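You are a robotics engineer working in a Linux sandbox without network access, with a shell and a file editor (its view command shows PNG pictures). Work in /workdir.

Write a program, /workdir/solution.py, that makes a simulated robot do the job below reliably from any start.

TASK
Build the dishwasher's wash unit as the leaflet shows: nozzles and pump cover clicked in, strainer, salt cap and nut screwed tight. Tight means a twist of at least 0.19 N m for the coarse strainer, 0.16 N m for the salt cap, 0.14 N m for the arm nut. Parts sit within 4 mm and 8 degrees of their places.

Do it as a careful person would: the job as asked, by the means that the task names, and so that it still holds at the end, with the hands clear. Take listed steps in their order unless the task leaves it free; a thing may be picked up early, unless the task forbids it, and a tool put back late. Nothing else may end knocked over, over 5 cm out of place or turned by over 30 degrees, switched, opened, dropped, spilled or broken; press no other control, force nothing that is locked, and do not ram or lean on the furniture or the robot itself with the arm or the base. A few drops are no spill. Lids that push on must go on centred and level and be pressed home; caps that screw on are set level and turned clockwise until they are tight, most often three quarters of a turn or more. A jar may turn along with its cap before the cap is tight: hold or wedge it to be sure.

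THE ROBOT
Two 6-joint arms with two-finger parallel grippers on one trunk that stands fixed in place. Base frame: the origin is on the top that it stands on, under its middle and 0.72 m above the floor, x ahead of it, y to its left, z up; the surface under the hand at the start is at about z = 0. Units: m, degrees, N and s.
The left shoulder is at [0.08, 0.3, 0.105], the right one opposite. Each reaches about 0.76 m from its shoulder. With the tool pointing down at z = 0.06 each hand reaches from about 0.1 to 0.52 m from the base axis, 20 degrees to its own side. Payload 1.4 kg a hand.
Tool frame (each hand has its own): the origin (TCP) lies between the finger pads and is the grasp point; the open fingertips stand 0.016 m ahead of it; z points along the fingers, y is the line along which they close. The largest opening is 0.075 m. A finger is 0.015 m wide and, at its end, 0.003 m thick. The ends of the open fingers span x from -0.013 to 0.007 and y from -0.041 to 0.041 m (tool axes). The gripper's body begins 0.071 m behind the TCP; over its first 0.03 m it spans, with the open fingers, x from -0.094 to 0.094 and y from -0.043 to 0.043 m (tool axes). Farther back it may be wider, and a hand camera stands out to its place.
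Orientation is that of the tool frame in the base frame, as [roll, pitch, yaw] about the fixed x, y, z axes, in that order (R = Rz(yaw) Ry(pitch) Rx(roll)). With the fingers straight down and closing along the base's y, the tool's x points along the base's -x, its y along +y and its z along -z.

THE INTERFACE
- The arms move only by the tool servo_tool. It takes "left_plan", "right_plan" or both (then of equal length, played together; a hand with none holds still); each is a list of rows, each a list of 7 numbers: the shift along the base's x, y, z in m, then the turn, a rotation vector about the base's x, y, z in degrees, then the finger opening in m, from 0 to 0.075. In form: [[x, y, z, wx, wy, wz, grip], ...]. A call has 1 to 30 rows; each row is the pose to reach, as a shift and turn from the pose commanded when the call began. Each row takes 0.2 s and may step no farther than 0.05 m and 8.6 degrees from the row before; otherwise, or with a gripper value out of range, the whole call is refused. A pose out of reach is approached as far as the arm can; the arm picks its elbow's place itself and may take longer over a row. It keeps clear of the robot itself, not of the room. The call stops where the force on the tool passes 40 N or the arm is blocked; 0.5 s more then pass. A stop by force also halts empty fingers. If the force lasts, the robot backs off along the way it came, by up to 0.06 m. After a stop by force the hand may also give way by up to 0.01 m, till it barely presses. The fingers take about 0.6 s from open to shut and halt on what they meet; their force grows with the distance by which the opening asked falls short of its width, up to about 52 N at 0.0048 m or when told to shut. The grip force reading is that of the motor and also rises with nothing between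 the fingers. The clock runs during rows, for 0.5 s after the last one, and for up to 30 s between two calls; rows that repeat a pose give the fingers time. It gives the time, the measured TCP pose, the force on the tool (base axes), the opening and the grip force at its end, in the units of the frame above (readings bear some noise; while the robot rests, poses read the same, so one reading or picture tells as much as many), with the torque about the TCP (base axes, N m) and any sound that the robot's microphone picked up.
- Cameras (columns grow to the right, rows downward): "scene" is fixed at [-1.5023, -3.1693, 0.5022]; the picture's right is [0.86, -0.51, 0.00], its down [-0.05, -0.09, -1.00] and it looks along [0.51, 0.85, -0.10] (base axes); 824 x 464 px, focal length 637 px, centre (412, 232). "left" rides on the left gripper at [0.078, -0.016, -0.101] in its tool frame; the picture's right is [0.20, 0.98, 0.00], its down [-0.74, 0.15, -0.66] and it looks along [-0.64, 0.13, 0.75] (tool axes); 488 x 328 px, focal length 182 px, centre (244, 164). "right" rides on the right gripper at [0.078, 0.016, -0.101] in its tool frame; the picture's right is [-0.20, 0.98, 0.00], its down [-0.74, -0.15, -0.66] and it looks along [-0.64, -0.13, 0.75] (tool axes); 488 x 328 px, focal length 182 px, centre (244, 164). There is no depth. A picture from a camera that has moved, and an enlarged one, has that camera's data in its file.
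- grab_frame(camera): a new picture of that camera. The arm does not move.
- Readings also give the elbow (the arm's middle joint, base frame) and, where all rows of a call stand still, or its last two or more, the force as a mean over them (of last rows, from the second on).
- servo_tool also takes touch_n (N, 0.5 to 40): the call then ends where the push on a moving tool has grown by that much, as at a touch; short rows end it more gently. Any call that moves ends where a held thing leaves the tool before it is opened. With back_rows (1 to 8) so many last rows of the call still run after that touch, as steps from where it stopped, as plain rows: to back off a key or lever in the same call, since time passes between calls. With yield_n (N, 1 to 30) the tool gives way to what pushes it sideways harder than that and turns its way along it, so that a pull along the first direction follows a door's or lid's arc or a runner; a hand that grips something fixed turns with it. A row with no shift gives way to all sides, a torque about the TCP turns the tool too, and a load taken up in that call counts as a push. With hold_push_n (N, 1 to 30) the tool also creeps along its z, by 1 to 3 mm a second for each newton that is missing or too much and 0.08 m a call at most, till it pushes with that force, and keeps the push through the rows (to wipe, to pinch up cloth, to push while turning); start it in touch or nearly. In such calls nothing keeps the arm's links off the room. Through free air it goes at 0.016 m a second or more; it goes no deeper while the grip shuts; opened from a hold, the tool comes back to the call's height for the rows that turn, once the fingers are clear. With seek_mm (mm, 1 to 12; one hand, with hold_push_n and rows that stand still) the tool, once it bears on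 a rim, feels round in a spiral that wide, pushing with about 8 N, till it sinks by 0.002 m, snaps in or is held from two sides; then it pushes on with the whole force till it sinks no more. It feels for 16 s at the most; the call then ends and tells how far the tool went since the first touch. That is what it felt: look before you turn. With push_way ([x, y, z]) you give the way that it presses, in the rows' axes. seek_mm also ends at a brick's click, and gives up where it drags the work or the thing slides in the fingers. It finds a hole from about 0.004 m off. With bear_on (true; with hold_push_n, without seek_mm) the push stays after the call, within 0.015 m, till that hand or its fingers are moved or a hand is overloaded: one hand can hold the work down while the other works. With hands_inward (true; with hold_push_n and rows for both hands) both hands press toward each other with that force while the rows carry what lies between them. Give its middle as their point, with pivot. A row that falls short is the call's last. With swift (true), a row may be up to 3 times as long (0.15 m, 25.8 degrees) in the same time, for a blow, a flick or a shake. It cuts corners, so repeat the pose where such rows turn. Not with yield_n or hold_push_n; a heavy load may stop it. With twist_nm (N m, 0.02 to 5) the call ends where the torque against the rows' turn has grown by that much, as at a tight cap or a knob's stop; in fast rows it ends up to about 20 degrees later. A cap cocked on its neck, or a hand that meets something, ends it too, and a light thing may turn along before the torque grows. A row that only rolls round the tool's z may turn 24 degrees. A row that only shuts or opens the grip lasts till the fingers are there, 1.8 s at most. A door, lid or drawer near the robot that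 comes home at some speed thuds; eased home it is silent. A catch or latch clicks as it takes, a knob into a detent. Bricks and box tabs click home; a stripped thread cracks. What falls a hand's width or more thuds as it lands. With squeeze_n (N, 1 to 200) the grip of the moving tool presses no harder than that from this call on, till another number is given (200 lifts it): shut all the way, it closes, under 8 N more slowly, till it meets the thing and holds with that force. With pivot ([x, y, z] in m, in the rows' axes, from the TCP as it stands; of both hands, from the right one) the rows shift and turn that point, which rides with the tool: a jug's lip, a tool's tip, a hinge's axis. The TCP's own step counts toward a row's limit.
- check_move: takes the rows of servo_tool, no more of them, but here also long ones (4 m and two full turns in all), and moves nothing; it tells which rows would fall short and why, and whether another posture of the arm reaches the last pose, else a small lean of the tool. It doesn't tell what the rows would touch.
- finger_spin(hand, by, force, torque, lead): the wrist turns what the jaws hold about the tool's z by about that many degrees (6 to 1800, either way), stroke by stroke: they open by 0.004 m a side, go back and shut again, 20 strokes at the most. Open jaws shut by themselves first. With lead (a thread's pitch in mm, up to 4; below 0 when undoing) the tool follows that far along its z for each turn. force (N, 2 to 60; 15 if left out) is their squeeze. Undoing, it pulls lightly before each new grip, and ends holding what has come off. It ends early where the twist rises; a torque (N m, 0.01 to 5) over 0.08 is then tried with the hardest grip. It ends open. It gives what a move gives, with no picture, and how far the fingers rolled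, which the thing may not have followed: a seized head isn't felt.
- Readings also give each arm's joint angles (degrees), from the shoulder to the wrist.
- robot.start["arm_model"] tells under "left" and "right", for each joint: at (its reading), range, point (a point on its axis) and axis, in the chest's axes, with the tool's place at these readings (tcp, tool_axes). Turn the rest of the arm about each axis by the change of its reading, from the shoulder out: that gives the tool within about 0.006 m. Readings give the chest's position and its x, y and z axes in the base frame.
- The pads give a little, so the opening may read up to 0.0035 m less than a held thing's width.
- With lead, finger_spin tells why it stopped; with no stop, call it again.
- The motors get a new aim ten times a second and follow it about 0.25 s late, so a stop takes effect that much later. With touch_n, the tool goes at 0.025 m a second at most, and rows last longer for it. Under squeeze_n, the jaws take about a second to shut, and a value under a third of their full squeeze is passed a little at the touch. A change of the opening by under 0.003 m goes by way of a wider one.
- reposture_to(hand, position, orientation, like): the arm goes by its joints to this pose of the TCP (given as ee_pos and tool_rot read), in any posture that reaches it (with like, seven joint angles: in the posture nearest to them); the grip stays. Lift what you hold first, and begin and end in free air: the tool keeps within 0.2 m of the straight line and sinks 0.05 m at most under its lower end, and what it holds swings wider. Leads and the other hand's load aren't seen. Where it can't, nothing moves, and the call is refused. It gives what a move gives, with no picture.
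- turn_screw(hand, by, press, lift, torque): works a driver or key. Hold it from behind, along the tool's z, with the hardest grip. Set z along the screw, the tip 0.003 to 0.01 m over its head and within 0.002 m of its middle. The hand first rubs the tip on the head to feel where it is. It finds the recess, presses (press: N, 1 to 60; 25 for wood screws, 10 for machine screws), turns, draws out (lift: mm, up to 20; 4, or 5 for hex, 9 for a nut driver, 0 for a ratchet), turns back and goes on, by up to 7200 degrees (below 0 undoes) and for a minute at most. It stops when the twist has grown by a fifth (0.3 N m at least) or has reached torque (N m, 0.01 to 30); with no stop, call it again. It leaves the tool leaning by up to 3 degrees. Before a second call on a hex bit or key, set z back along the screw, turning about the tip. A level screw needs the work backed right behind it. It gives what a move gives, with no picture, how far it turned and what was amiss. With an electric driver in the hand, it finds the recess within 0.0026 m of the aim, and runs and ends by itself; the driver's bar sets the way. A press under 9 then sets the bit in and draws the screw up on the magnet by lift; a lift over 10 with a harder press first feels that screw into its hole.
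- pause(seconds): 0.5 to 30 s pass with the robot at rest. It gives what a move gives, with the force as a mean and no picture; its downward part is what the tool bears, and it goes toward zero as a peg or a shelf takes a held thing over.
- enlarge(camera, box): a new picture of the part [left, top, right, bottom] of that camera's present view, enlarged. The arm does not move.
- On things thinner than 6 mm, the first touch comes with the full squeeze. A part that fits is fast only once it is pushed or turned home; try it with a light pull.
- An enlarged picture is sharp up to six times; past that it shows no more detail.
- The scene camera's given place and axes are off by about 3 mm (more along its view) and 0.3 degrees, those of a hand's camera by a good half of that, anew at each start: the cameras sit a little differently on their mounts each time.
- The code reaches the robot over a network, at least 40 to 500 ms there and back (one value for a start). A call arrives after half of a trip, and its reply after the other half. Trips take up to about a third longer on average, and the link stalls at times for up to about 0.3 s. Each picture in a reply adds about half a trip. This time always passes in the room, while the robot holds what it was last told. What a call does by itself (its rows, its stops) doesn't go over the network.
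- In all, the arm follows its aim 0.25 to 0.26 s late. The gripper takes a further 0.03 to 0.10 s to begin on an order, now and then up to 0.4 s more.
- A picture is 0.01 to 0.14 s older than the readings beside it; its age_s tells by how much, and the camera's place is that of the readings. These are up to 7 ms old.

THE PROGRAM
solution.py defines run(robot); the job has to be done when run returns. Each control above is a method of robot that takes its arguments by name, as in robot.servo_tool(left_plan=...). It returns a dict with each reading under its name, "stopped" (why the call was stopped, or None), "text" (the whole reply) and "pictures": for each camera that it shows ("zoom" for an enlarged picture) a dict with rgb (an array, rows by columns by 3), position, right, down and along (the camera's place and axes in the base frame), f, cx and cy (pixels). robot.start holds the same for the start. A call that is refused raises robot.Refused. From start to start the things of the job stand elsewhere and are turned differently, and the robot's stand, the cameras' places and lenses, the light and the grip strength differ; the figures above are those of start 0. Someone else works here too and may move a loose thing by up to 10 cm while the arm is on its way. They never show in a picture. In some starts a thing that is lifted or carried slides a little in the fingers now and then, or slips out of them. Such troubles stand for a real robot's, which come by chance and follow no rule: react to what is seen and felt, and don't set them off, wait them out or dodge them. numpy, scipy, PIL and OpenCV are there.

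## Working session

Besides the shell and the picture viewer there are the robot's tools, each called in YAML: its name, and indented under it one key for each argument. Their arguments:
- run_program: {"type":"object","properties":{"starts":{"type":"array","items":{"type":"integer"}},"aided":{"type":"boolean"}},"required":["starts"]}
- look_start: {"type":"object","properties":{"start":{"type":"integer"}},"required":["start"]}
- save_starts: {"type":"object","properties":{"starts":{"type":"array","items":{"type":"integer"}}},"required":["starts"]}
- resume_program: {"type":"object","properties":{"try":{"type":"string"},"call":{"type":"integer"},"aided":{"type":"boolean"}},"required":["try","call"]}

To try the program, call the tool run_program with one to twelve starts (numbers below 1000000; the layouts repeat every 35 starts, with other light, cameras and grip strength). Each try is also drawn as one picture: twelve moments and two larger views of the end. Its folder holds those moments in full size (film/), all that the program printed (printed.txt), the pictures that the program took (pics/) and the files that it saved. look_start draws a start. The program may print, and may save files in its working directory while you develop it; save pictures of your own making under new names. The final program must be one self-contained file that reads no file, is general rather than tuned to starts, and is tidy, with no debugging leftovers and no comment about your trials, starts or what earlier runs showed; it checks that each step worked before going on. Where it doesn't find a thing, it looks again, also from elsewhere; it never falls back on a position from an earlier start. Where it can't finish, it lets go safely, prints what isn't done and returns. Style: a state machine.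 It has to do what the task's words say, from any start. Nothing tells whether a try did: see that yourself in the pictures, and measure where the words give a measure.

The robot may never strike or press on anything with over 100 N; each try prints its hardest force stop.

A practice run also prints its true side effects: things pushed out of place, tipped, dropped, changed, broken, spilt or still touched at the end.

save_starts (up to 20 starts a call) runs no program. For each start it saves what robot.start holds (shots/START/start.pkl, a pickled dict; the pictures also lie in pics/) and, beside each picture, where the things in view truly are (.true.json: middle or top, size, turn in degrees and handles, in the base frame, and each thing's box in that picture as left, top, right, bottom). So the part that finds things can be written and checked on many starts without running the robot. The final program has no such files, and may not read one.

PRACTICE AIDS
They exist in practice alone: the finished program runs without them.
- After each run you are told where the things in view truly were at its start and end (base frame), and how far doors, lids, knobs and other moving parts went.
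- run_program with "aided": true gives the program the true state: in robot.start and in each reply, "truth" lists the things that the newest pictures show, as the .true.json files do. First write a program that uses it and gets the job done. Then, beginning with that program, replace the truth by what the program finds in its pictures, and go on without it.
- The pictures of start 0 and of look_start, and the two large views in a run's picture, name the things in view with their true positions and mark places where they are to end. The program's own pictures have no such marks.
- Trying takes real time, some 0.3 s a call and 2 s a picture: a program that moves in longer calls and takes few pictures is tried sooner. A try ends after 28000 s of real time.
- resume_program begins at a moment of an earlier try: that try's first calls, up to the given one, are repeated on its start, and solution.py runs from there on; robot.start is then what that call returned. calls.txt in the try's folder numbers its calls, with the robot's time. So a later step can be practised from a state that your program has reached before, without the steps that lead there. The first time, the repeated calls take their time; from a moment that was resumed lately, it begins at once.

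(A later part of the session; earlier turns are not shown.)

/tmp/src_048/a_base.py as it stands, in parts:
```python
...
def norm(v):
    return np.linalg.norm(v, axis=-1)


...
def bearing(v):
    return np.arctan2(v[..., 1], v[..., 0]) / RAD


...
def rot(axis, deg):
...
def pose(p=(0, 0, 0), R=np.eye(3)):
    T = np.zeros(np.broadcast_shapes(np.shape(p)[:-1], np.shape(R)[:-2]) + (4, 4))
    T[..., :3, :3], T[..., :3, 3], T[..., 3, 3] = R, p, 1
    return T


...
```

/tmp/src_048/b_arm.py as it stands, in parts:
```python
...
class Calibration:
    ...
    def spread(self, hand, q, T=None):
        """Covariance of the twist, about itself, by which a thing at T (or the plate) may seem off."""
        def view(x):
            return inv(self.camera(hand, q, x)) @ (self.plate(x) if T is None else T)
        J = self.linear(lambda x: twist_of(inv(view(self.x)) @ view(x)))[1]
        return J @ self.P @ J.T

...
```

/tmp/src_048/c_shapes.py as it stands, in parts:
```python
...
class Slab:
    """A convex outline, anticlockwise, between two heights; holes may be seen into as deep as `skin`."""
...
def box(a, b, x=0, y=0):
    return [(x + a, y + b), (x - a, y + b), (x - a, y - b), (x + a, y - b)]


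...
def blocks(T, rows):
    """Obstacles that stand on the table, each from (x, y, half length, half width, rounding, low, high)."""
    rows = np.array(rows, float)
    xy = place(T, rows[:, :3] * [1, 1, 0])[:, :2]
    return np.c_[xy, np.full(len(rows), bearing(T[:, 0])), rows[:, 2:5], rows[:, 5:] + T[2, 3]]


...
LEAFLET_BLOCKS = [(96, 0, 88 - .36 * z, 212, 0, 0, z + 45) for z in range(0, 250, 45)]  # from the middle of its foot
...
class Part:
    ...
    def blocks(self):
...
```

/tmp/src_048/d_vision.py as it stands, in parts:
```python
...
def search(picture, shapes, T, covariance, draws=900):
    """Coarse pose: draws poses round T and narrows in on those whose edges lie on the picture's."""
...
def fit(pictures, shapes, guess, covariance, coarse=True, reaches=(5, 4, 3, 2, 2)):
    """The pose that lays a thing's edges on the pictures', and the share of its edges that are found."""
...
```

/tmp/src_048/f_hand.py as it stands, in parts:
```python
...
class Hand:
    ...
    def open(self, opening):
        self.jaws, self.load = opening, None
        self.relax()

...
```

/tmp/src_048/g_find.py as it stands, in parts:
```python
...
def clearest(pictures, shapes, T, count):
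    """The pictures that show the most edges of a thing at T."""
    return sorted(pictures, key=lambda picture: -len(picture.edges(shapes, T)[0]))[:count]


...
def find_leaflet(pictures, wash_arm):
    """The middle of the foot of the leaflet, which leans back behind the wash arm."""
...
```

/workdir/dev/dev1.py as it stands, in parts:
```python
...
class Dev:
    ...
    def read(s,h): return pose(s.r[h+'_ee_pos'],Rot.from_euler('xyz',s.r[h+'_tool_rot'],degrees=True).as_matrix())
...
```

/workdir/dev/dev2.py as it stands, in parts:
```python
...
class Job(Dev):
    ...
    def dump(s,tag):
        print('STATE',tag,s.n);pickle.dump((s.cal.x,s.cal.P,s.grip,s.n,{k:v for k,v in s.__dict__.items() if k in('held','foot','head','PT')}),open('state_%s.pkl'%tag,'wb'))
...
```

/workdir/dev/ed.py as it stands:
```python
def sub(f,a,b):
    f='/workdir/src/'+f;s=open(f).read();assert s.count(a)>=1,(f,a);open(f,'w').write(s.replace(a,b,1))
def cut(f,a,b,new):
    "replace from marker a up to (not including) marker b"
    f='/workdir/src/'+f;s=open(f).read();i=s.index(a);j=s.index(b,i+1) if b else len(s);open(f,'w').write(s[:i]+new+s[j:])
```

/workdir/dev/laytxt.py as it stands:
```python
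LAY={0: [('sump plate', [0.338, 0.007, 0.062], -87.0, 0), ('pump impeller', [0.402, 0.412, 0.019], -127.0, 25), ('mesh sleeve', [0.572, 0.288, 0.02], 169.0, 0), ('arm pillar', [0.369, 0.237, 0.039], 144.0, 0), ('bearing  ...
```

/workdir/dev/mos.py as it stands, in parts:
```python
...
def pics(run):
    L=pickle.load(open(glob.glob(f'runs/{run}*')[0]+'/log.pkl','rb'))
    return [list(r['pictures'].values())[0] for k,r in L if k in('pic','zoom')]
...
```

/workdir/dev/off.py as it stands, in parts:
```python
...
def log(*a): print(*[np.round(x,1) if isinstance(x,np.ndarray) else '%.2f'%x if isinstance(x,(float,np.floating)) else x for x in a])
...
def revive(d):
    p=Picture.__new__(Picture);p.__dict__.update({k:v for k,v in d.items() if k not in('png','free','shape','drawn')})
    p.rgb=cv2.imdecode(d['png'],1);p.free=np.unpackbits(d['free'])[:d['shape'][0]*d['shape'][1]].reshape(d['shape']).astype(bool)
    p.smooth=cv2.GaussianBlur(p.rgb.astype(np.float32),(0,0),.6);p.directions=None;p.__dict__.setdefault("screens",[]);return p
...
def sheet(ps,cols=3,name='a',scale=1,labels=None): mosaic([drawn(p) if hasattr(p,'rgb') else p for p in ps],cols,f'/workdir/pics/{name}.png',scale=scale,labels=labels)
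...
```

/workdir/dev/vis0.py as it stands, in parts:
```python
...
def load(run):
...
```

```bash
cd /workdir; W=150 dev/lg 048_start129 0 130 'settle|==|sight' | grep -E "arm|leaflet|board|nozzle" | head -40; echo; W=150 dev/lg 048_start129 700 860 'settle|sight|press|strain' | head -50; echo; grep -E "check (spray|drive)|snap|pop|unclicked" runs/048_start132/log.txt | cut -c1-120
```

```text
43|59 arm 0.95 [ 421.  -148.9   12.6] -81.49
43|59 leaflet [171.   0.   0.]
57|80 inspect spray nozzle [ 462.8 -522.6   15. ] spray nozzle 0.79 [ 458.6 -514.6   16. ] 1.34
58|80 inspect spray nozzle [ 291.4 -577.4   15. ] spray nozzle 0.77 [ 295.  -578.3    7.8] 2.32
59|80 inspect drive nozzle [ 466.9 -408.1   15. ] drive nozzle 0.75 [ 474.2 -407.8    9.3] 1.14
61|84 inspect drive nozzle [ 258.  -663.1   15. ] drive nozzle 0.00 [ 258.  -663.1   26. ] 0.00
63|87 inspect spray nozzle [ 332.3 -364.5   15. ] spray nozzle 0.80 [ 329.6 -362.3   17.4] 1.10
64|87 inspect spray nozzle [ 273.7 -320.9   15. ] spray nozzle 0.68 [ 275.1 -318.8    7.8] 0.55
66|90 inspect spray nozzle [ 336.3 -253.7   15. ] spray nozzle 0.73 [ 337.6 -253.3    9.3] 1.09
69|95 inspect arm nut [435.   42.8  15. ] arm pillar 0.77 [434.8  35.3  12.1] 89.96
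72|102 inspect arm nut [ 207.2 -498.3   15. ] arm nut 0.75 [ 207.3 -500.4   17.8] 18.99
74|105 inspect drive nozzle [ 249.  -352.2   15. ] drive nozzle 0.00 [ 249.  -352.2   26. ] 0.00
77|109 inspect drive nozzle [237.6 243.4  15. ] drive nozzle 0.00 [237.6 243.4  26. ] 0.00
79|112 inspect drive nozzle [ 258.  -663.1   15. ] drive nozzle 0.00 [ 258.  -663.1   26. ] 0.00
81|116 inspect drive nozzle [ 249.  -352.2   15. ] drive nozzle 0.00 [ 249.  -352.2   26. ] 0.00
84|122 inspect drive nozzle [237.6 243.4  15. ] drive nozzle 0.00 [237.6 243.4  26. ] 0.00
84|122 board 0.74 [368.6 182.4   0.3] -90.41
84|122 board 0.72 [ 340.9 -451.2    3.6] -89.56
115|176 inspect drive nozzle [ 249.  -665.4   15. ] drive nozzle 0.00 [ 249.  -665.4   26. ] 0.00
116|176 inspect drive nozzle [ 308.1 -665.1   15. ] drive nozzle 0.00 [ 308.1 -665.1   26. ] 0.00
117|176 inspect drive nozzle [ 327.2 -686.1   15. ] drive nozzle 0.12 [ 327.2 -687.9    6.8] 9.19
118|176 inspect drive nozzle [ 408.4 -666.5   15. ] drive nozzle 0.00 [ 408.4 -666.5   26. ] 0.00
120|182 inspect drive nozzle [ 249.  -665.4   15. ] drive nozzle 0.00 [ 249.  -665.4   26. ] 0.00
121|182 inspect drive nozzle [ 308.1 -665.1   15. ] drive nozzle 0.00 [ 308.1 -665.1   26. ] 0.00
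122|182 inspect drive nozzle [ 327.2 -686.1   15. ] drive nozzle 0.00 [ 327.2 -686.1   26. ] 0.00
124|190 inspect drive nozzle [ 408.4 -666.5   15. ] drive nozzle 0.00 [ 408.4 -666.5   26. ] 0.00
125|190 inspect drive nozzle [ 249.  -665.4   15. ] drive nozzle 0.00 [ 249.  -665.4   26. ] 0.00
126|190 inspect drive nozzle [ 308.1 -665.1   15. ] drive nozzle 0.00 [ 308.1 -665.1   26. ] 0.00
126|190 L24 pics 65 cpu 36 pump cover [ 7.  1. -0.] t11/11 q0.70; MISSED spray nozzle [ 511.97 -354.97   11.  ] t0; MISSED drive nozzle [ 523.97 -276.

700|931 held 0.71 0.70 [-0.1  0.1  0.2  0.1  0.5 -0. ]
700|931 == INSERT
702|933 near [0.5 0.3] 109.04 F 0.70
703|934 lower 100.30 [0.3 0.3] 102.68 F 1.40 
703|934 == PRESS
708|941 unclicked [3.6 6.3] 102.49 F 0.40 tips 15.3 probe 0
709|943 BACK OFF spray nozzle 1 117.85 -0.60
709|943 == LINE_UP
711|943 seat 0.98 [-0.6  2.9 -0.6] yaw 4.2
712|943 held 0.75 0.71 [-0.  -0.   0.1 -0.1 -0.1 -0.1]
715|944 seat 0.99 [-0.5  2.7 -0.3] yaw 4.1
716|944 held 0.72 0.71 [-0.   0.   0.1 -0.1 -0.1 -0.1]
716|944 == INSERT
719|948 near [ 0.1 -0.2] 107.83 F -0.40
720|949 lower 100.30 [-0.6 -0.9] 102.95 F 1.80 
720|949 == PRESS
722|952  # servo_tool  heard: snap
723|953 eased [ 0.4 -0.7] 98.05 F -0.20 tips 15.2 probe 1
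723|953 == RELEASE
725|955 == CHECK
727|955 seat 0.93 [-0.9  3.2  0.1] yaw 5.1
728|955 check spray nozzle 0.57 [ 0.   0.  -1.7] tilt 1.0 
728|955 == NEXT
728|955 == SURVEY
749|983 arrived off [-4.6  1.7 -3.6] [0.1, -0.1, -0.5]
754|986 inspect drive nozzle [ 469.1 -409.6   15. ] drive nozzle 0.73 [ 474.9 -408.3   10.6] 1.22
756|988 inspect drive nozzle [ 295.  -663.9   15. ] drive nozzle 0.00 [ 295.  -663.9   26. ] 0.00
758|990 inspect drive nozzle [ 239.4 -356.5   15. ] drive nozzle 0.00 [ 239.4 -356.5   26. ] 0.00
760|991 inspect drive nozzle [ 295.  -663.9   15. ] drive nozzle 0.00 [ 295.  -663.9   26. ] 0.00
762|994 inspect drive nozzle [ 239.4 -356.5   15. ] drive nozzle 0.00 [ 239.4 -356.5   26. ] 0.00
764|998 inspect drive nozzle [ 295.  -663.9   15. ] drive nozzle 0.00 [ 295.  -663.9   26. ] 0.00
765|998 inspect drive nozzle [ 239.4 -356.5   15. ] drive nozzle 0.00 [ 239.4 -356.5   26. ] 0.00
765|998 == RUMMAGE
795|1049 inspect drive nozzle [ 270.2 -667.8   15. ] drive nozzle 0.00 [ 270.2 -667.8   26. ] 0.00
796|1049 inspect drive nozzle [ 358.9 -665.6   15. ] drive nozzle 0.00 [ 358.9 -665.6   26. ] 0.00
798|1054 inspect drive nozzle [ 266.9 -341.5   15. ] drive nozzle 0.00 [ 266.9 -341.5   26. ] 0.00
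799|1054 inspect drive nozzle [ 270.2 -667.8   15. ] drive nozzle 0.00 [ 270.2 -667.8   26. ] 0.00
800|1054 inspect drive nozzle [ 358.9 -665.6   15. ] drive nozzle 0.00 [ 358.9 -665.6   26. ] 0.00
802|1061 inspect drive nozzle [ 266.9 -341.5   15. ] drive nozzle 0.00 [ 266.9 -341.5   26. ] 0.00
803|1061 inspect drive nozzle [ 270.2 -667.8   15. ] drive nozzle 0.00 [ 270.2 -667.8   26. ] 0.00
805|1065 inspect drive nozzle [ 358.9 -665.6   15. ] drive nozzle 0.00 [ 358.9 -665.6   26. ] 0.00
807|1068 inspect drive nozzle [ 266.9 -341.5   15. ] drive nozzle 0.00 [ 266.9 -341.5   26. ] 0.00
810|1078 inspect drive nozzle [ 270.2 -667.8   15. ] drive nozzle 0.00 [ 270.2 -667.8   26. ] 0.00
810|1078 == NEXT
810|1078 == SURVEY
837|1113 inspect drive nozzle [ 469.7 -409.6   15. ] drive nozzle 0.75 [ 474.7 -408.3   10.8] 1.41
839|1115 inspect drive nozzle [ 257.9 -356.3   15. ] drive nozzle 0.00 [ 257.9 -356.3   26. ] 0.00
841|1117 inspect drive nozzle [ 292.5 -664.1   15. ] drive nozzle 0.00 [ 292.5 -664.1   26. ] 0.00
843|1120 inspect drive nozzle [ 257.9 -356.3   15. ] drive nozzle 0.00 [ 257.9 -356.3   26. ] 0.00
845|1123 inspect drive nozzle [ 292.5 -664.1   15. ] drive nozzle 0.00 [ 292.5 -664.1   26. ] 0.00

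282|445  # servo_tool  heard: snap
536|856  # servo_tool  heard: snap
542|860 check spray nozzle 0.84 [ 0.4  0.5 -0.5] tilt 1.8 
568|905  # servo_tool  heard: snap
574|909 check spray nozzle 0.63 [-0.3 -0.9 -1.2] tilt 1.9 
596|941  # servo_tool  heard: snap
602|945 check spray nozzle 0.83 [ 0.3  1.  -0.8] tilt 1.4 
627|985  # servo_tool  heard: snap
633|990 check spray nozzle 0.66 [ 0.3 -0.6  0.3] tilt 1.6 
660|1030  # servo_tool  heard: snap
666|1034 check spray nozzle 0.64 [ 0.7 -1.1 -0.4] tilt 1.7 
701|1090 unclicked [4.2 2.2] 102.56 F 0.20 tips 14.1 probe 0
722|1116  # servo_tool  heard: snap
728|1120 check spray nozzle 0.71 [ 0.7 -0.9  0.2] tilt 1.0 
753|1161  # servo_tool  heard: snap
759|1166 check drive nozzle 0.73 [-0.   0.7  1.2] tilt 1.0 
788|1210 unclicked [0.4 0.7] 102.43 F -0.40 tips 15.1 probe 0
806|1233  # servo_tool  heard: snap
812|1238 check drive nozzle 0.90 [ 0.5  0.4 -0.3] tilt 1.8 
```

```bash
cd /workdir && sed -n '/^def find_leaflet/,/^def /p' src/g_find.py; for d in runs/04[3468]_*; do echo -n "$(( ${d##*start} % 35 )) "; grep -m1 " leaflet " $d/log.txt | cut -d' ' -f3-; done | sort -n
```

```text
def find_leaflet(pictures, wash_arm):
    """The middle of the foot of the leaflet, which leans back behind the wash arm."""
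    leaning, page = pose(R=rot(1, -70)), [Slab(box(140, 210, 140), -1, 0, levels=[0], step=12.)]
    guess = pose(wash_arm[:3, 3] * [1, 1, 0] + [75, 0, 0])
    pictures = clearest(pictures, page, guess @ leaning, 4)
    fits = [fit(pictures[k:] + pictures[:k], page, guess @ leaning, spread((5, 35, 14, 2.5, 1, 1))) for k in range(4)]
    T, found = max(fits, key=lambda entry: entry[1])
    foot = T[:3, 3] - T[:3, 0] * T[2, 3] / T[2, 0]
    return pose(foot, rot(2, bearing(T[:, 1]) - 90)) if found > .5 else guess


def find_board(pictures, shapes, parts):
0 [169.9 -11.    1.4]
1 [207.7 -54.5  -2.1]
2 [164.9  11.7   1.3]
2 [171.3  14.4   1.2]
3 [181.2  10.6   2. ]
4 [178.6   0.9   0.2]
4 [191.1   6.2   1.9]
5 [164.  -17.8  -3.1]
6 9 [178.1  -3.3  -1. ]
6 [175.1 -49.    0.7]
7 [156.7  36.6   2.7]
8 [160.1  -7.8  -4.2]
9 [177.9  -0.2  -0.4]
10 [163.9  34.8   2.1]
11 [172.3 -34.7   2.3]
11 [179.5 -37.3   0.6]
12 [169.1  29.4   1.1]
12 [200.6  17.9  -1.7]
13 [202.8 -85.3   3.5]
14 [205.6  14.2   0.1]
14 [206.4  12.6  -0.3]
15 [169.7  -3.2  -1.6]
16 [176.1   9.7   2. ]
16 [176.3  10.    1.9]
17 [166.1  46.6   1.4]
17 [168.6  46.4   1.4]
18 [181.1 -48.1   2.6]
19 [169.6 -36.2  -3.6]
20 [161.   -0.7  -1.6]
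21 [159.5 -18.8   1.8]
22 [168.7  -7.6  -1.5]
23 [180.7  12.9   0.8]
23 [199.6  12.1   0. ]
24 [171.   0.   0.]
25 [223.3   3.6  -2.7]
26 [172.2  32.1  -1.9]
26 [174.8  31.2  -2.2]
27 [205.7  -1.6  -2.9]
27 [206.7  -7.2  -3.1]
28 [171.7   9.5   3.7]
29 [193.8 -41.5  -3.5]
30 [195.9  37.   -0.8]
31 [196.5  -8.4  -0.4]
32 [158.9  20.1   3.2]
32 [160.2  17.7   1.6]
33 [169.2  -4.5  -1. ]
34 [183.7 -21.1  -2.7]
```

View /workdir/runs/048_start129/film.png

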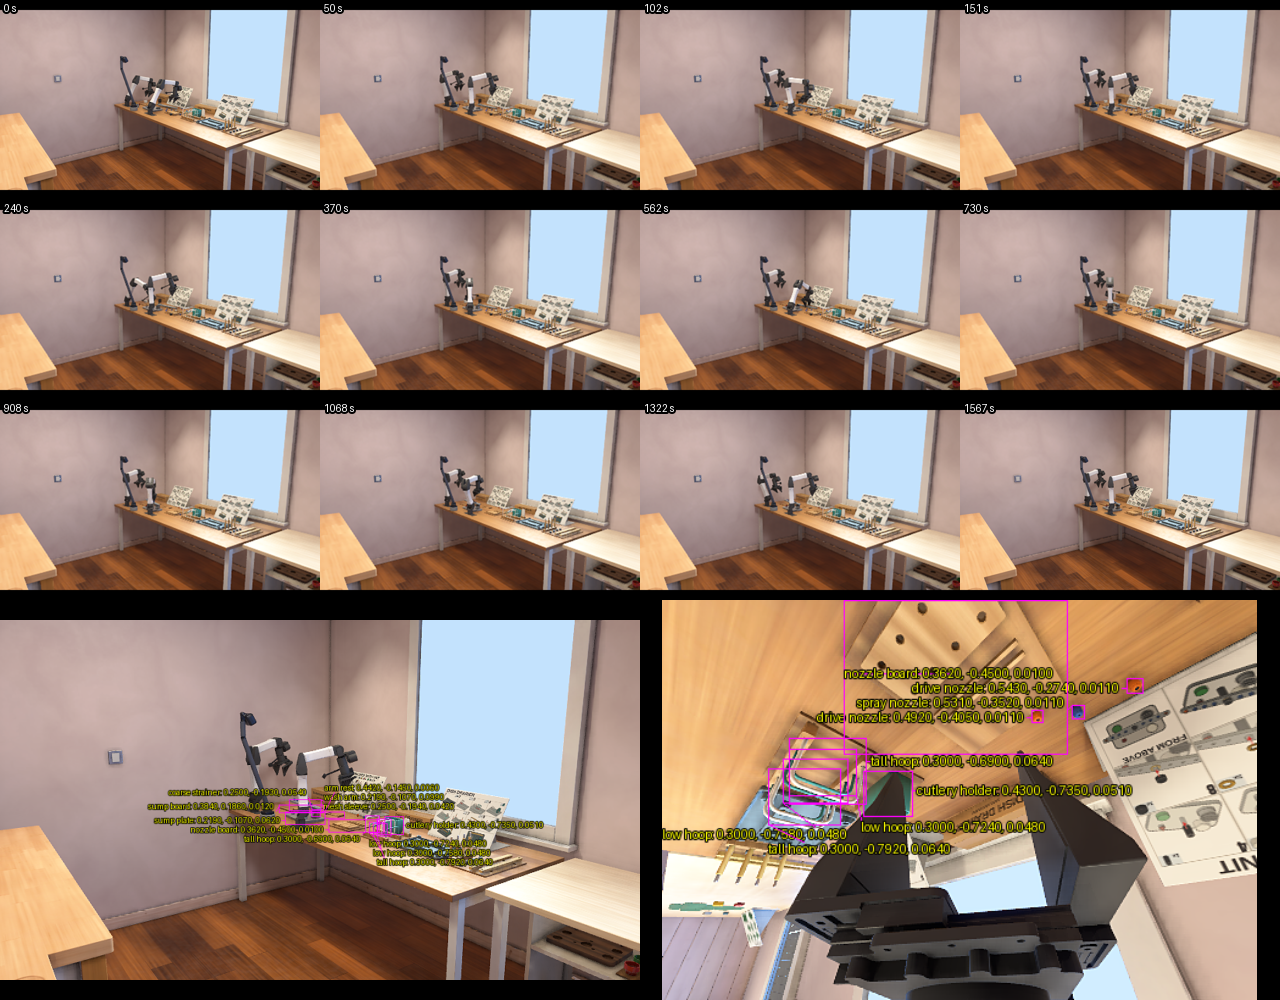

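```bash
cd /workdir && export OMP_NUM_THREADS=1 && sed -n '/^def search/,/^def fit/p' src/d_vision.py; sed -n '/    def match/,/^    def /p' src/d_vision.py; cat > /tmp/lf0.py <<'E'
exec(open('dev/off.py').read())
import re as _re,os
out={}
for d in sorted(glob.glob('runs/04[3468]_*')):
    L=open(d+'/log.txt').read()
    m=_re.search(r'(\d+)\| *\d+ arm [\d.]+ \[([^\]]*)\] ([-\d.]+)',L)
    c=int(m[1]);A=pose(np.array(m[2].split(),float),rot(2,float(m[3])))
    P=pickle.load(open(d+'/pics.pkl','rb'))
    c0=int(_re.search(r'(\d+)\| *\d+ == CALIBRATE',L)[1])
    out[d[5:]]=(A,[p for p in P if c0<p['call']<=c])
pickle.dump(out,open('/tmp/lf.pkl','wb'));print(len(out),[len(v[1]) for v in out.values()])
A,P=out['048_start129'];P=[revive(p) for p in P]
find_leaflet(P,A);sheet([p for p in P if p.__dict__.get('drawn')],2,scale=1.3)
E
python /tmp/lf0.py
```

```text
def search(picture, shapes, T, covariance, draws=900):
    """Coarse pose: draws poses round T and narrows in on those whose edges lie on the picture's."""
    points, Q, normals = picture.edges(shapes, T)
    if len(points) < 12:
        return T
    rng = np.random.default_rng(0)
    keep = rng.permutation(len(points))[:200]
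    points, (nx, ny) = np.float32(np.c_[points[keep], np.ones(len(keep))].T), normals[keep].T
    doubled = np.float32(np.c_[nx * nx - ny * ny, 2 * nx * ny]).ravel() / len(keep)
    lens = np.c_[picture.f * np.eye(3, 2), [*picture.centre, 1]] @ (inv(picture.pose) @ T)[:3]
    root = np.linalg.cholesky(covariance + 1e-9 * np.eye(6))

    def pixels(z):
        x, y, depth = np.float32(lens @ twist(z @ root.T)).swapaxes(0, 1).copy() @ points
        return x / depth.clip(1), y / depth.clip(1)

    z = rng.normal(size=(3 * draws, 6))
    scatter = np.std(pixels(z[:50]), axis=1).mean()
    for blur in np.geomspace(np.clip(scatter / 4, 1.5, 8), 1.2, 5).round(1):
        score = cv2.remap(picture.field(blur), *pixels(z), cv2.INTER_LINEAR).reshape(len(z), -1) @ doubled
        best = z[np.argsort(.003 * (z * z).sum(1) - score)[:40]]
        z = best[rng.integers(0, 40, draws)]
        z = z + .6 * rng.multivariate_normal(np.zeros(6), np.cov(best.T) + 1e-4 * np.eye(6), draws)
        z[0] = best[0]
    return T @ twist(best[0] @ root.T)


def fit(pictures, shapes, guess, covariance, coarse=True, reaches=(5, 4, 3, 2, 2)):
    def match(self, Q, normals, reach):
        """Offset to the likeliest edge along each normal, and the trust in it."""
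        steps = np.arange(-reach - 2, reach + 3)
        line = self.project(Q)[:, None] + steps[:, None] * normals[:, None]
        across = (normals[:, ::-1] * [1, -1])[:, None]
        colours = sum(cv2.remap(self.smooth, (line + k * across).astype(np.float32), None, cv2.INTER_CUBIC,
                                borderMode=cv2.BORDER_REPLICATE) for k in (-1, 0, 1)) / 3
        slope = norm(colours[:, 2:] - colours[:, :-2]) / 2
        mid, steps = slope[:, 1:-1], steps[2:-2]
        peaks = (mid >= slope[:, :-2]) & (mid >= slope[:, 2:])
        score = peaks * mid / (mid + 4) * np.exp(-(steps / reach) ** 2)
        i, j = np.arange(len(Q)), score.argmax(1)
        a, b, c = slope[i, j], slope[i, j + 1], slope[i, j + 2]
        offsets = (steps[j] + .5 * (a - c) / np.minimum(a - 2 * b + c, -1e-6)).clip(-reach, reach)
        return offsets, np.where(score[i, j] > 0, b * b / (b * b + 25), 0)


def pieces(shapes, T):
    return [place(T, solid) for shape in shapes for solid in shape.solids()]


def spread(sigmas, centre=(0, 0, 0)):
    """Covariance of a twist, from its spreads about a centre."""
    A = np.eye(6)
    A[:3, 3:] = np.cross(centre, np.eye(3)).T * RAD
    return A @ np.diag(np.square(sigmas)) @ A.T


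def search(picture, shapes, T, covariance, draws=900):
    """Coarse pose: draws poses round T and narrows in on those whose edges lie on the picture's."""
    points, Q, normals = picture.edges(shapes, T)
    if len(points) < 12:
        return T
    rng = np.random.default_rng(0)
    keep = rng.permutation(len(points))[:200]
    points, (nx, ny) = np.float32(np.c_[points[keep], np.ones(len(keep))].T), normals[keep].T
    doubled = np.float32(np.c_[nx * nx - ny * ny, 2 * nx * ny]).ravel() / len(keep)
    lens = np.c_[picture.f * np.eye(3, 2), [*picture.centre, 1]] @ (inv(picture.pose) @ T)[:3]
    root = np.linalg.cholesky(covariance + 1e-9 * np.eye(6))

    def pixels(z):
48 [19, 20, 20, 20, 20, 20, 20, 19, 20, 20, 20, 20, 20, 20, 19, 20, 20, 20, 20, 20, 20, 20, 19, 20, 19, 20, 17, 20, 20, 17, 19, 20, 20, 20, 20, 20, 20, 20, 20, 20, 17, 20, 20, 20, 19, 20, 20, 20]
```

View /workdir/pics/a.png

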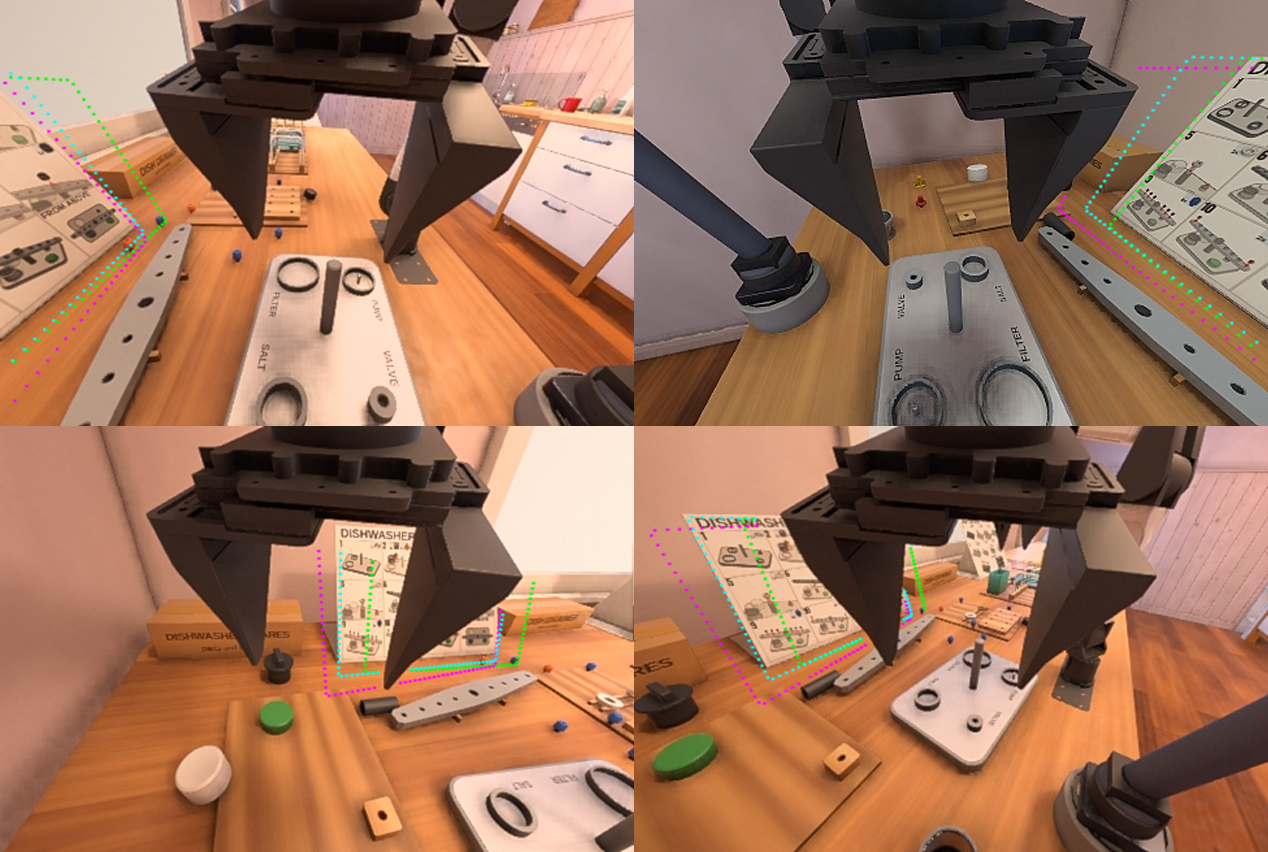

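```bash
cd /workdir && export OMP_NUM_THREADS=1 && cat > /tmp/lf1.py <<'E'
exec(open('dev/off.py').read());import time
cv2.setNumThreads(1)
out=pickle.load(open('/tmp/lf.pkl','rb'))
def find_leaflet(pictures, wash_arm):
    leaning, page = pose(R=rot(1, -70)), [Slab(box(140, 210, 140), -1, 0, levels=[0], step=12.)]
    guesses = pose(wash_arm[:3, 3] * [1, 1, 0] + [(x, y, 0) for x in (75, 105, 135) for y in (0, -50, 50)])
    pictures, level = clearest(pictures, page, guesses[3] @ leaning, 6), np.kron(np.eye(2), leaning[:3, :3])
    covariance = level.T @ spread((13, 22, 2.5, .5, 1, 2.5)) @ level
    fits = [fit(pictures[k % 6:] + pictures[:k % 6], page, guesses[k // 2] @ leaning, covariance) for k in range(18)]
    T, found = max(fits, key=lambda entry: entry[1])
    foot = T[:3, 3] - T[:3, 0] * T[2, 3] / T[2, 0]
    return pose(foot, rot(2, bearing(T[:, 1]) - 90)),found,sum(norm((F-T)[:3,3])<8 for F,_ in fits),max([f for F,f in fits if norm((F-T)[:3,3])>15],default=0),T[2,3]
ks=sorted(out,key=lambda k:int(k.split('start')[1])%35)
for k in ks[int(sys.argv[1])*24:][:24]:
    A,P=out[k];P=[revive(p) for p in P];n=int(k.split('start')[1])%35;t=time.time()
    T,f,c,o,z=find_leaflet(P,A);r=blocks(T,LEAFLET_BLOCKS)[0,:3]-[*A[:2,3],0]
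    tr={t[0]:t for t in LAY[n]};L=tr.get('wash unit leaflet')
    print(n,r.round(),'%.2f'%f,c,'%.2f'%o,'z%.0f'%z,'%.0fs'%(time.time()-t),np.round((np.array(L[1])-tr['wash arm'][1])*1e3)[:2] if L else '',flush=True)
E
python /tmp/lf1.py 0 > /tmp/o0 & python /tmp/lf1.py 1 > /tmp/o1; wait; cat /tmp/o0 /tmp/o1
```

```text
0 [170. -11.   1.] 0.73 10 0.63 z1 1s 
1 [204. -54.  -2.] 0.77 10 0.54 z2 1s [200. -50.]
2 [169.  16.   2.] 0.67 14 0.54 z2 1s 
2 [173.  14.   1.] 0.69 14 0.55 z1 1s 
3 [174.  14.   4.] 0.70 9 0.60 z1 1s 
4 [176.   2.   0.] 0.71 13 0.58 z2 1s 
4 [176.   0.   0.] 0.75 16 0.50 z3 1s 
5 [164. -18.  -4.] 0.61 5 0.53 z1 1s [157. -17.]
6 [183. -60.  -1.] 0.75 10 0.63 z1 1s 
6 [186. -57.  -1.] 0.66 7 0.61 z-1 1s 
7 [175.  32.   0.] 0.72 8 0.64 z4 1s 
8 [163.  -7.  -4.] 0.68 4 0.61 z4 1s 
9 [176.  -3.  -1.] 0.76 11 0.53 z1 1s [171.   0.]
9 [177.   0.  -0.] 0.81 14 0.64 z1 1s [171.   0.]
10 [163.  35.   2.] 0.53 7 0.52 z-1 1s 
11 [174. -34.   3.] 0.72 9 0.60 z2 1s 
11 [173. -33.   3.] 0.73 10 0.62 z2 1s 
12 [175.  23.   1.] 0.80 17 0.49 z4 1s 
12 [177.  26.   1.] 0.83 16 0.00 z3 1s 
13 [192. -87.   3.] 0.73 8 0.55 z2 1s [187. -84.]
14 [208.  12.  -0.] 0.71 15 0.67 z-1 1s 
14 [206.  14.   0.] 0.73 17 0.65 z0 1s 
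15 [169.  -3.  -2.] 0.72 7 0.61 z2 1s [164.  -1.]
16 [176.  10.   2.] 0.74 11 0.57 z1 1s 
16 [175.   9.   1.] 0.72 10 0.55 z2 1s 
17 [164.  45.   1.] 0.66 6 0.57 z2 1s 
17 [166.  45.   1.] 0.61 5 0.56 z1 1s 
18 [181. -47.   3.] 0.79 8 0.63 z2 1s [178. -47.]
19 [171. -38.  -4.] 0.77 6 0.66 z1 1s 
20 [162.  -1.  -2.] 0.78 4 0.62 z2 1s [161.  -2.]
21 [160. -19.   2.] 0.76 7 0.54 z1 1s 
22 [176.  -9.  -2.] 0.67 6 0.52 z7 1s 
23 [175.  16.   2.] 0.71 14 0.62 z2 1s 
23 [179.  13.   1.] 0.74 17 0.00 z1 1s 
24 [241.  -5.  -3.] 0.82 11 0.66 z3 1s 
25 [224.   3.  -3.] 0.75 16 0.55 z2 1s 
26 [174.  32.  -2.] 0.69 10 0.58 z1 1s 
26 [175.  30.  -3.] 0.71 10 0.51 z2 1s 
27 [203.  -1.  -3.] 0.71 11 0.63 z3 1s 
27 [205.  -7.  -3.] 0.71 11 0.63 z2 1s 
28 [172.   9.   3.] 0.76 12 0.61 z2 1s 
29 [166. -42.  -4.] 0.64 2 0.62 z2 1s 
30 [188.  31.  -4.] 0.77 14 0.56 z1 1s [178.  34.]
31 [202. -11.  -1.] 0.76 15 0.63 z2 1s 
32 [165.  18.   1.] 0.69 5 0.53 z8 1s 
32 [169.  17.   1.] 0.64 5 0.48 z6 1s 
33 [170.  -4.  -1.] 0.73 9 0.58 z2 1s [165.  -7.]
34 [185. -20.  -3.] 0.75 13 0.62 z3 1s [183. -19.]
```

```bash
cd /workdir && export OMP_NUM_THREADS=1 && python - <<'E'
exec(open('/workdir/dev/ed.py').read())
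cut('g_find.py',"    guess = pose(wash_arm[:3, 3] * [1, 1, 0] + [75, 0, 0])","def find_board",
"""    guesses = pose(wash_arm[:3, 3] * [1, 1, 0] + [(x, y, 0) for x in (75, 100, 125, 150) for y in (0, -50, 50)])
    pictures, level = clearest(pictures, page, guesses[3] @ leaning, 6), np.kron(np.eye(2), leaning[:3, :3])
    covariance = level.T @ spread((13, 22, 2.5, .5, 1, 2.5)) @ level
    fits = [fit(pictures[k % 6:] + pictures[:k % 6], page, guesses[k // 3] @ leaning, covariance) for k in range(36)]
    T, _ = max(fits, key=lambda entry: entry[1])
    return pose(T[:3, 3] - T[:3, 0] * T[2, 3] / T[2, 0], rot(2, bearing(T[:, 1]) - 90))


""")
E
W=140 dev/lg 048_start112 664 930 'settle|==|^[0-9|]* (sight|seat) |strain|shut|near|carry|inspect.* 0.00 '
```

```text
664|1029 eased [-1.9  1.4] 97.65 F -0.20 tips 13.5 probe 1
669|1032 check spray nozzle 0.85 [ 0.9  0.6 -0.7] tilt 1.2 
669|1032 plan spray nozzle right cost 1.6 lean 25 hole 124 rest None at [ 538.3 -314.    11.1]
672|1041 recheck 0.22 [ 16.5 -29.2  -5.2] tilt 112 
672|1041 TROUBLE the spray nozzle is not where it was 0.22
673|1043 arrived off [-5.3 -0.9 -4.1] [-0.7, 0.9, -0.5]
678|1050 inspect spray nozzle [ 455.6 -369.4   15. ] spray nozzle 0.57 [ 455.5 -366.4   15.9] 91.76
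678|1050 plan spray nozzle right cost 20.7 lean 128 hole 48 rest [ 267.1 -140.4    7.5] at [ 546.4 -343.9   15.4]
681|1061 recheck 0.56 [10.6 -2.3 -7. ] tilt 89 
681|1061 grasp got tighter 36.99 47.41
681|1061 plan spray nozzle right cost 21.1 lean 128 hole 48 rest [ 267.1 -140.4    7.5] at [ 557.  -346.1    8.4]
684|1072 recheck 0.54 [-3.2  0.9  1.6] tilt 92 
688|1078 close [ 0.5  0.1 -0.3] F 0.30
690|1079 held 0.60 0.72 [-3.  -0.6  0.4  3.6  3.1 -0. ]
690|1079 grip off 0.72 1.39 3.49
692|1081 held 0.59 0.60 [ 0.  -0.   0.1 -0.2  0.   0. ]
695|1088 held 0.45 0.51 [-0.4 -0.  -0.9  1.1 -1.5 -0. ]
699|1094 set down [-0.5  0.6  4.5] F 6.50
702|1098 plan spray nozzle left cost 5.3 lean -40 hole 48 rest None at [ 259.  -129.8   14.7]
706|1110 recheck 0.61 [-2.2 -3.5 -7.8] tilt 90 
709|1114 close [ 1.7 -1.3  4.1] F 2.90
711|1116 held 0.66 0.68 [ 1.4  0.2  0.8 -0.1  0.3 -0. ]
711|1116 grip off 0.66 -2.87 1.44
713|1118 held 0.72 0.71 [ 0.  -0.   0.2  0.2 -0.1  0. ]
718|1125 held 0.86 0.86 [-0.1  0.  -0.5 -0.1  0.4 -0. ]
721|1131 lower 100.30 [-0.9  0. ] 104.64 F 1.30 
722|1136 lower 100.30 [-2.3 -1.8] 103.24 F 2.40 wiggled
723|1137 press [-1.8 -1.9] 102.05 F 4.10
724|1139 press [-2.1 -1.7] 100.64 F 4.50
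725|1140 press [-2.1 -2.3] 99.05 F 7.30
726|1142 press [-1.6 -2. ] 98.16 F 8.80
727|1144 press [-2.2 -2.4] 95.76 F 10.70
728|1146 press [-1.8 -2.3] 95.27 F 11.90
729|1147 press [-2.  -2.5] 94.97 F 14.60
730|1149 unclicked [-2.7 -2. ] 101.35 F -1.00 tips 15.5 probe 0
731|1151 BACK OFF spray nozzle 1 103.75 -5.40
737|1155 check spray nozzle 0.62 [-0.5  0.2  0.3] tilt 1.4 
737|1155 TROUBLE check failed spray nozzle 0.62 [-0.5  0.2  0.3] 1.37
737|1155 plan spray nozzle left cost 1.0 lean 10 hole 48 rest None at [316.1  56.4 109. ]
740|1163 recheck 0.63 [ 1.  -2.3  0.4] tilt 0 
745|1170 close [ 0.5  0.1 -1.4] F -0.20
747|1173 press [-0.2 -1. ] 96.79 F 2.90
748|1175 press [ 0.7 -0.2] 96.10 F 6.00
749|1176  # servo_tool  heard: snap
749|1176 press [ 0.3 -0.6] 94.41 F 7.60
750|1178 eased [0.7 0.4] 97.17 F 0.80 tips 16.7 probe 0
755|1181 check spray nozzle 0.71 [ 0.4 -0.5 -0.5] tilt 0.8 
755|1181 plan spray nozzle right cost 26.8 lean -98 hole 124 rest [ 267.1 -140.4    7.5] at [ 455.5 -366.5   15.8]
759|1201 recheck 0.73 [-0.7  1.6  1.4] tilt 90 
763|1207 close [0.4 0.3 6.1] F 6.20
765|1208 held 0.23 0.82 [-0.4 -0.4  6.4 -0.7  0.2  0. ]
765|1208 grip off 0.82 -4.85 -8.11
770|1215 close [ 0.9 -0.   3.2] F 2.90
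772|1216 held 0.91 0.91 [ 0.4 -0.6  3.4 -0.  -2.   0. ]
772|1216 grip off 0.91 -2.20 -2.06
774|1219 held 0.82 0.80 [-0.5 -0.1 -0.3  0.2 -1.   0. ]
776|1226 arrived off [3.7 1.7 4.7] [0.1, 0.1, -0.3]
777|1226 held 0.72 0.73 [-0.5 -0.1 -0.2 -0.  -0.5  0. ]
782|1234 set down [ 1.1  1.4 -2. ] F 3.80
785|1238 plan spray nozzle left cost 10.0 lean -45 hole 124 rest None at [ 261.1 -130.3    5.6]
786|1244 arrived off [-4.1  0.5 -6.9] [-0.1, -0.3, -0.9]
789|1249 recheck 0.53 [1.8 1.4 0.9] tilt 89 
791|1252 close [-0.1 -0.9  0.9] F 2.30
793|1254 held 0.64 0.65 [ 1.6  0.2 -0.3  0.2 -0.5 -0. ]
793|1254 grip off 0.64 -0.35 0.83
795|1256 held 0.69 0.70 [ 0.1 -0.1  0.8  0.3  0.2  0. ]
801|1264 held 0.76 0.75 [-0.1  0.1 -0.7 -0.1  0.5 -0. ]
806|1272 lower 100.30 [ 0.6 -0.3] 103.87 F 0.90 
807|1277 lower 100.30 [ 1.7 -2.6] 102.78 F 2.90 wiggled
808|1279 press [ 1.  -3.3] 101.51 F 3.70
809|1281 press [ 1.1 -2.9] 100.91 F 2.90
810|1282 press [ 0.6 -2.6] 99.59 F 3.90
811|1284 press [ 0.3 -2.3] 98.70 F 5.80
812|1286 press [-1.5 -1.3] 95.12 F 7.90
813|1287 press [-1.5 -1.5] 94.43 F 8.70
814|1289  # servo_tool  heard: snap
814|1289 press [-1.2 -0.9] 90.93 F 10.60
815|1291 eased [-0.9 -0.7] 101.03 F -0.70 tips 16.8 probe 0
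820|1294 check spray nozzle 0.64 [-0.5  0.3  0. ] tilt 0.4 
820|1294 plan drive nozzle right cost 0.8 lean 20 hole -162 rest None at [ 425.9 -383.6   19.1]
823|1303 arrived off [2.5 1.1 6.1] [0.2, 0.3, -0.6]
824|1303 recheck 0.69 [-18.2   7.4  -2.8] tilt 91 
824|1303 grasp got tighter 0.02 1000.00
824|1303 plan drive nozzle right cost 1.0 lean 20 hole -162 rest None at [ 545.6 -229.2   11.3]
827|1308 recheck 0.00 [-1.3  2.2 -1. ] tilt 7 
827|1308 TROUBLE the drive nozzle is not where it was 0.00
832|1314 inspect drive nozzle [ 570.6 -270.1   15. ] drive nozzle 0.60 [ 574.4 -266.2    8.7] 90.37
832|1314 plan drive nozzle right cost 13.1 lean -40 hole -162 rest [132. -52.   0.] at [ 407.7 -376.2   16.3]
835|1329 recheck 0.16 [-2.9 -0.8  1.9] tilt 89 
835|1329 TROUBLE the drive nozzle is not where it was 0.16
841|1339 inspect drive nozzle [ 406.  -377.1   15. ] drive nozzle 0.77 [ 408.3 -377.4   13.7] 91.47
841|1339 plan drive nozzle right cost 18.6 lean -90 hole -162 rest [ 271.  -133.     7.5] at [ 407.4 -377.    15.7]
844|1351 recheck 0.74 [-0.8 -0.9  0. ] tilt 91 
848|1357 close [0.4 0.2 8.2] F 9.80
848|1357 TROUBLE GRIP the fingers met something on their way down
849|1359 plan drive nozzle right cost 23.1 lean 120 hole -162 rest [ 267.1 -140.4    7.5] at [ 575.2 -265.5    7.6]
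852|1372 recheck 0.50 [-1.6 -1.   1.2] tilt 87 
856|1377 close [ 0.6 -0.   0.4] F 3.70
858|1379 held 0.53 0.59 [-0.3 -0.5  1.3  1.5  6.   0. ]
858|1379 grip off 0.59 -0.11 -0.10
860|1381 held 0.47 0.50 [-0.1 -0.1 -0.2  1.1 -0.7  0. ]
863|1388 held 0.51 0.63 [ 0.2  0.1  0.4 -2.7 -5.8 -0. ]
866|1393 set down [ 1.1  1.1 -0.1] F 3.40
869|1398 plan drive nozzle left cost 12.8 lean -45 hole -162 rest None at [ 261.2 -130.7    7.5]
873|1417 recheck 0.52 [-0.1 -6.6 -0.8] tilt 89 
876|1422 close [0.9 0.1 0.5] F 1.50
878|1423 held 0.71 0.71 [ 1.1  0.3  0.3  0.2 -0.5 -0. ]
878|1423 grip off 0.71 0.22 0.41
880|1426 held 0.73 0.75 [ 0.1 -0.   0.5  0.3  0.3  0. ]
881|1426 not allowed 10 left hand would fall short: row 5, 6, 7, 8, 9, 10 (row 5: the arm would meet the robot's body; short by 0.044 m and 
887|1437 held 0.79 0.79 [-0.1 -0.1 -0.4 -0.2  0.6  0. ]
890|1443 lower 100.30 [-0.5 -0.7] 100.19 F 1.70 
891|1445 press [-1.  -3.3] 98.74 F 2.90
892|1447 press [-1.1 -3.3] 97.33 F 5.00
893|1448 press [-0.1 -2.9] 95.61 F 6.40
894|1450 press [-0.7 -3. ] 94.36 F 8.00
895|1452 press [-2.6 -2. ] 89.74 F 9.80
896|1453  # servo_tool  heard: snap
896|1453 press [-2.2 -2.1] 86.45 F 10.00
897|1455 eased [-4.2 -3.1] 99.59 F -0.40 tips 17.3 probe 0
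902|1458 check drive nozzle 0.60 [ 0.3 -0.1  0.2] tilt 0.5 
902|1458 plan drive nozzle right cost 11.5 lean -45 hole 162 rest None at [ 406.6 -378.    15.8]
906|1469 recheck 0.24 [-0.  -0.3  2.1] tilt 90 
906|1469 TROUBLE the drive nozzle is not where it was 0.24
912|1478 inspect drive nozzle [ 406.  -377.3   15. ] drive nozzle 0.76 [ 407.9 -377.    14.4] 91.63
912|1478 plan drive nozzle right cost 16.6 lean -90 hole 162 rest [ 267.1 -140.4    7.5] at [ 407.3 -376.8   15.7]
915|1489 recheck 0.75 [-0.2 -0.5  1. ] tilt 91 
918|1493 close [-1.2 -0.2  4. ] F 8.50
920|1495 held 0.83 0.83 [ 1.8 -0.6 -1.   0.7  2.5  0. ]
920|1495 grip off 0.83 1.69 -0.61
922|1498 held 0.89 0.89 [ 0.   0.   0.   0.   0.1 -0. ]
925|1502 held 0.89 0.89 [-0.3 -0.1 -0.2 -0.3 -0.2 -0. ]
```

```bash
cd /workdir && W=150 dev/lg 048_start112 320 650 'settle|==|^[0-9|]* (sight|seat|plate|twist|stroke|eased|press|lower) |shut|near|inspect.* 0.00 ' | grep -v -E "close.* F -?[01]\.|held" | head -70
```

```text
321|499 recheck 0.75 [ 1.1  2.7 -1.1] tilt 0 
328|506 carry cost 0.4 heading 90.00 67.50
345|528 check bearing ring 0.81 [ 0.6  0.3 -0.5] tilt 0.3 
345|528 plan wash arm left cost 1.8 lean 35 hole 0 rest None at [498.3  -2.7  18.3]
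346|534 arrived off [ 0.5  4.8 -3.6] [-0.8, 0.2, -0.2]
350|538 recheck 0.92 [1.3 3.1 1.2] tilt 0 
359|548 carry cost 0.8 heading 0.00 97.50
378|574 check wash arm 0.91 [-0.5  0.3  0.4] tilt 0.6 
378|574 plan thrust washer right cost 2.4 lean -20 hole 0 rest None at [ 430.5 -343.9   17.9]
379|579 arrived off [-2.6 -5.8 -2.5] [-0.3, -1.3, -0.4]
382|584 recheck 0.80 [3.7 2.4 0.6] tilt 0 
391|593 carry cost 1.0 heading 330.00 0.00
407|614 check thrust washer 0.81 [-1.1 -0.3  1.1] tilt 0.1 
407|614 plan arm nut right cost 1.6 lean 25 hole 0 rest None at [ 260.4 -458.2   11.4]
410|622 recheck 0.69 [ 6.5 -0.5  1.6] tilt 0 
417|629 carry cost 2.1 heading 142.50 112.50
427|648 screwing left 2.84 397.50 232.50 lean 10
430|655   strain left [-4.5 -8.2 -1.7] 0.41 F [-1.   0.1 -1.8]
430|655 arrived off [4.3 8.3 1.8] [-1.0, 0.1, -1.8]
433|655 on thread 0.71 [ 0.5  2.2 11.3]
486|768 close [ 0.7 -0.6  0.5] F 2.10
498|797  # servo_tool stopped in row 9 (left hand): the torque grew by the amount asked; the commanded pose is now the measured one 
504|806  # servo_tool stopped in row 2 (left hand): the torque grew by the amount asked; the commanded pose is now the measured one 
507|811   strain left [0.  0.6 0. ] 4.43 F [-1.3 -0.2 -0.2]
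513|815 check arm nut 0.73 [ 1.1  0.7 -0.3] tilt 0.8 
513|815 plan spray nozzle right cost 0.9 lean 20 hole -86 rest None at [ 514.7 -354.5   19.1]
516|824 arrived off [-5.3 -2.7  1. ] [0.1, 0.2, 1.2]
517|824 recheck 0.39 [31.7 10.6 -3.7] tilt 98 
517|824 grasp got tighter 2.65 1000.00
517|824 plan spray nozzle right cost 0.7 lean 20 hole -86 rest None at [ 459.8 -301.9   19.1]
520|829 recheck 0.75 [ 8.2 -0.2  1.1] tilt 0 
527|838 grip off 0.88 -1.93 1.24
530|840 carry cost 0.8 heading 97.50 52.50
531|845 arrived off [ 2.9 -0.8 -6.2] [1.3, 0.9, 0.7]
546|864  # servo_tool  heard: snap
552|868 check spray nozzle 0.83 [ 0.7  1.  -1.1] tilt 2.0 
552|868 plan spray nozzle right cost 0.8 lean 20 hole 86 rest None at [ 332.2 -163.4   11.1]
555|876 recheck 0.72 [ 2.3  2.3 -0.5] tilt 0 
562|884 grip off 0.82 -2.03 1.45
565|887 carry cost 0.8 heading 75.00 52.50
566|891   strain right [-3.7 -0.5 -7.5] 0.64 F [-0.9 -0.8 -0.5]
566|891 arrived off [3.6 0.6 7.5] [-0.9, -0.8, -0.5]
579|907  # servo_tool  heard: snap
585|912 check spray nozzle 0.78 [ 1.1  0.8 -1.3] tilt 1.1 
585|912 plan spray nozzle right cost 0.8 lean 15 hole -48 rest None at [ 270.2 -252.5   11.1]
588|918 recheck 0.78 [4.6 1.4 0.6] tilt 0 
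594|926 grip off 0.89 -0.97 0.59
597|928 carry cost 0.8 heading 97.50 52.50
611|954  # servo_tool  heard: snap
617|958 check spray nozzle 0.80 [ 0.4  0.3 -1. ] tilt 0.4 
617|958 plan spray nozzle right cost 0.9 lean 20 hole -124 rest None at [ 241.3 -345.9   11.1]
620|967 recheck 0.70 [ 3.7 -0.5  0.2] tilt 0 
626|974 grip off 0.78 -1.33 1.32
629|976 carry cost 0.8 heading 105.00 52.50
647|1006 unclicked [-1.9  3.2] 100.58 F 1.30 tips 13.5 probe 0
648|1008 BACK OFF spray nozzle 1 117.53 -0.60
```

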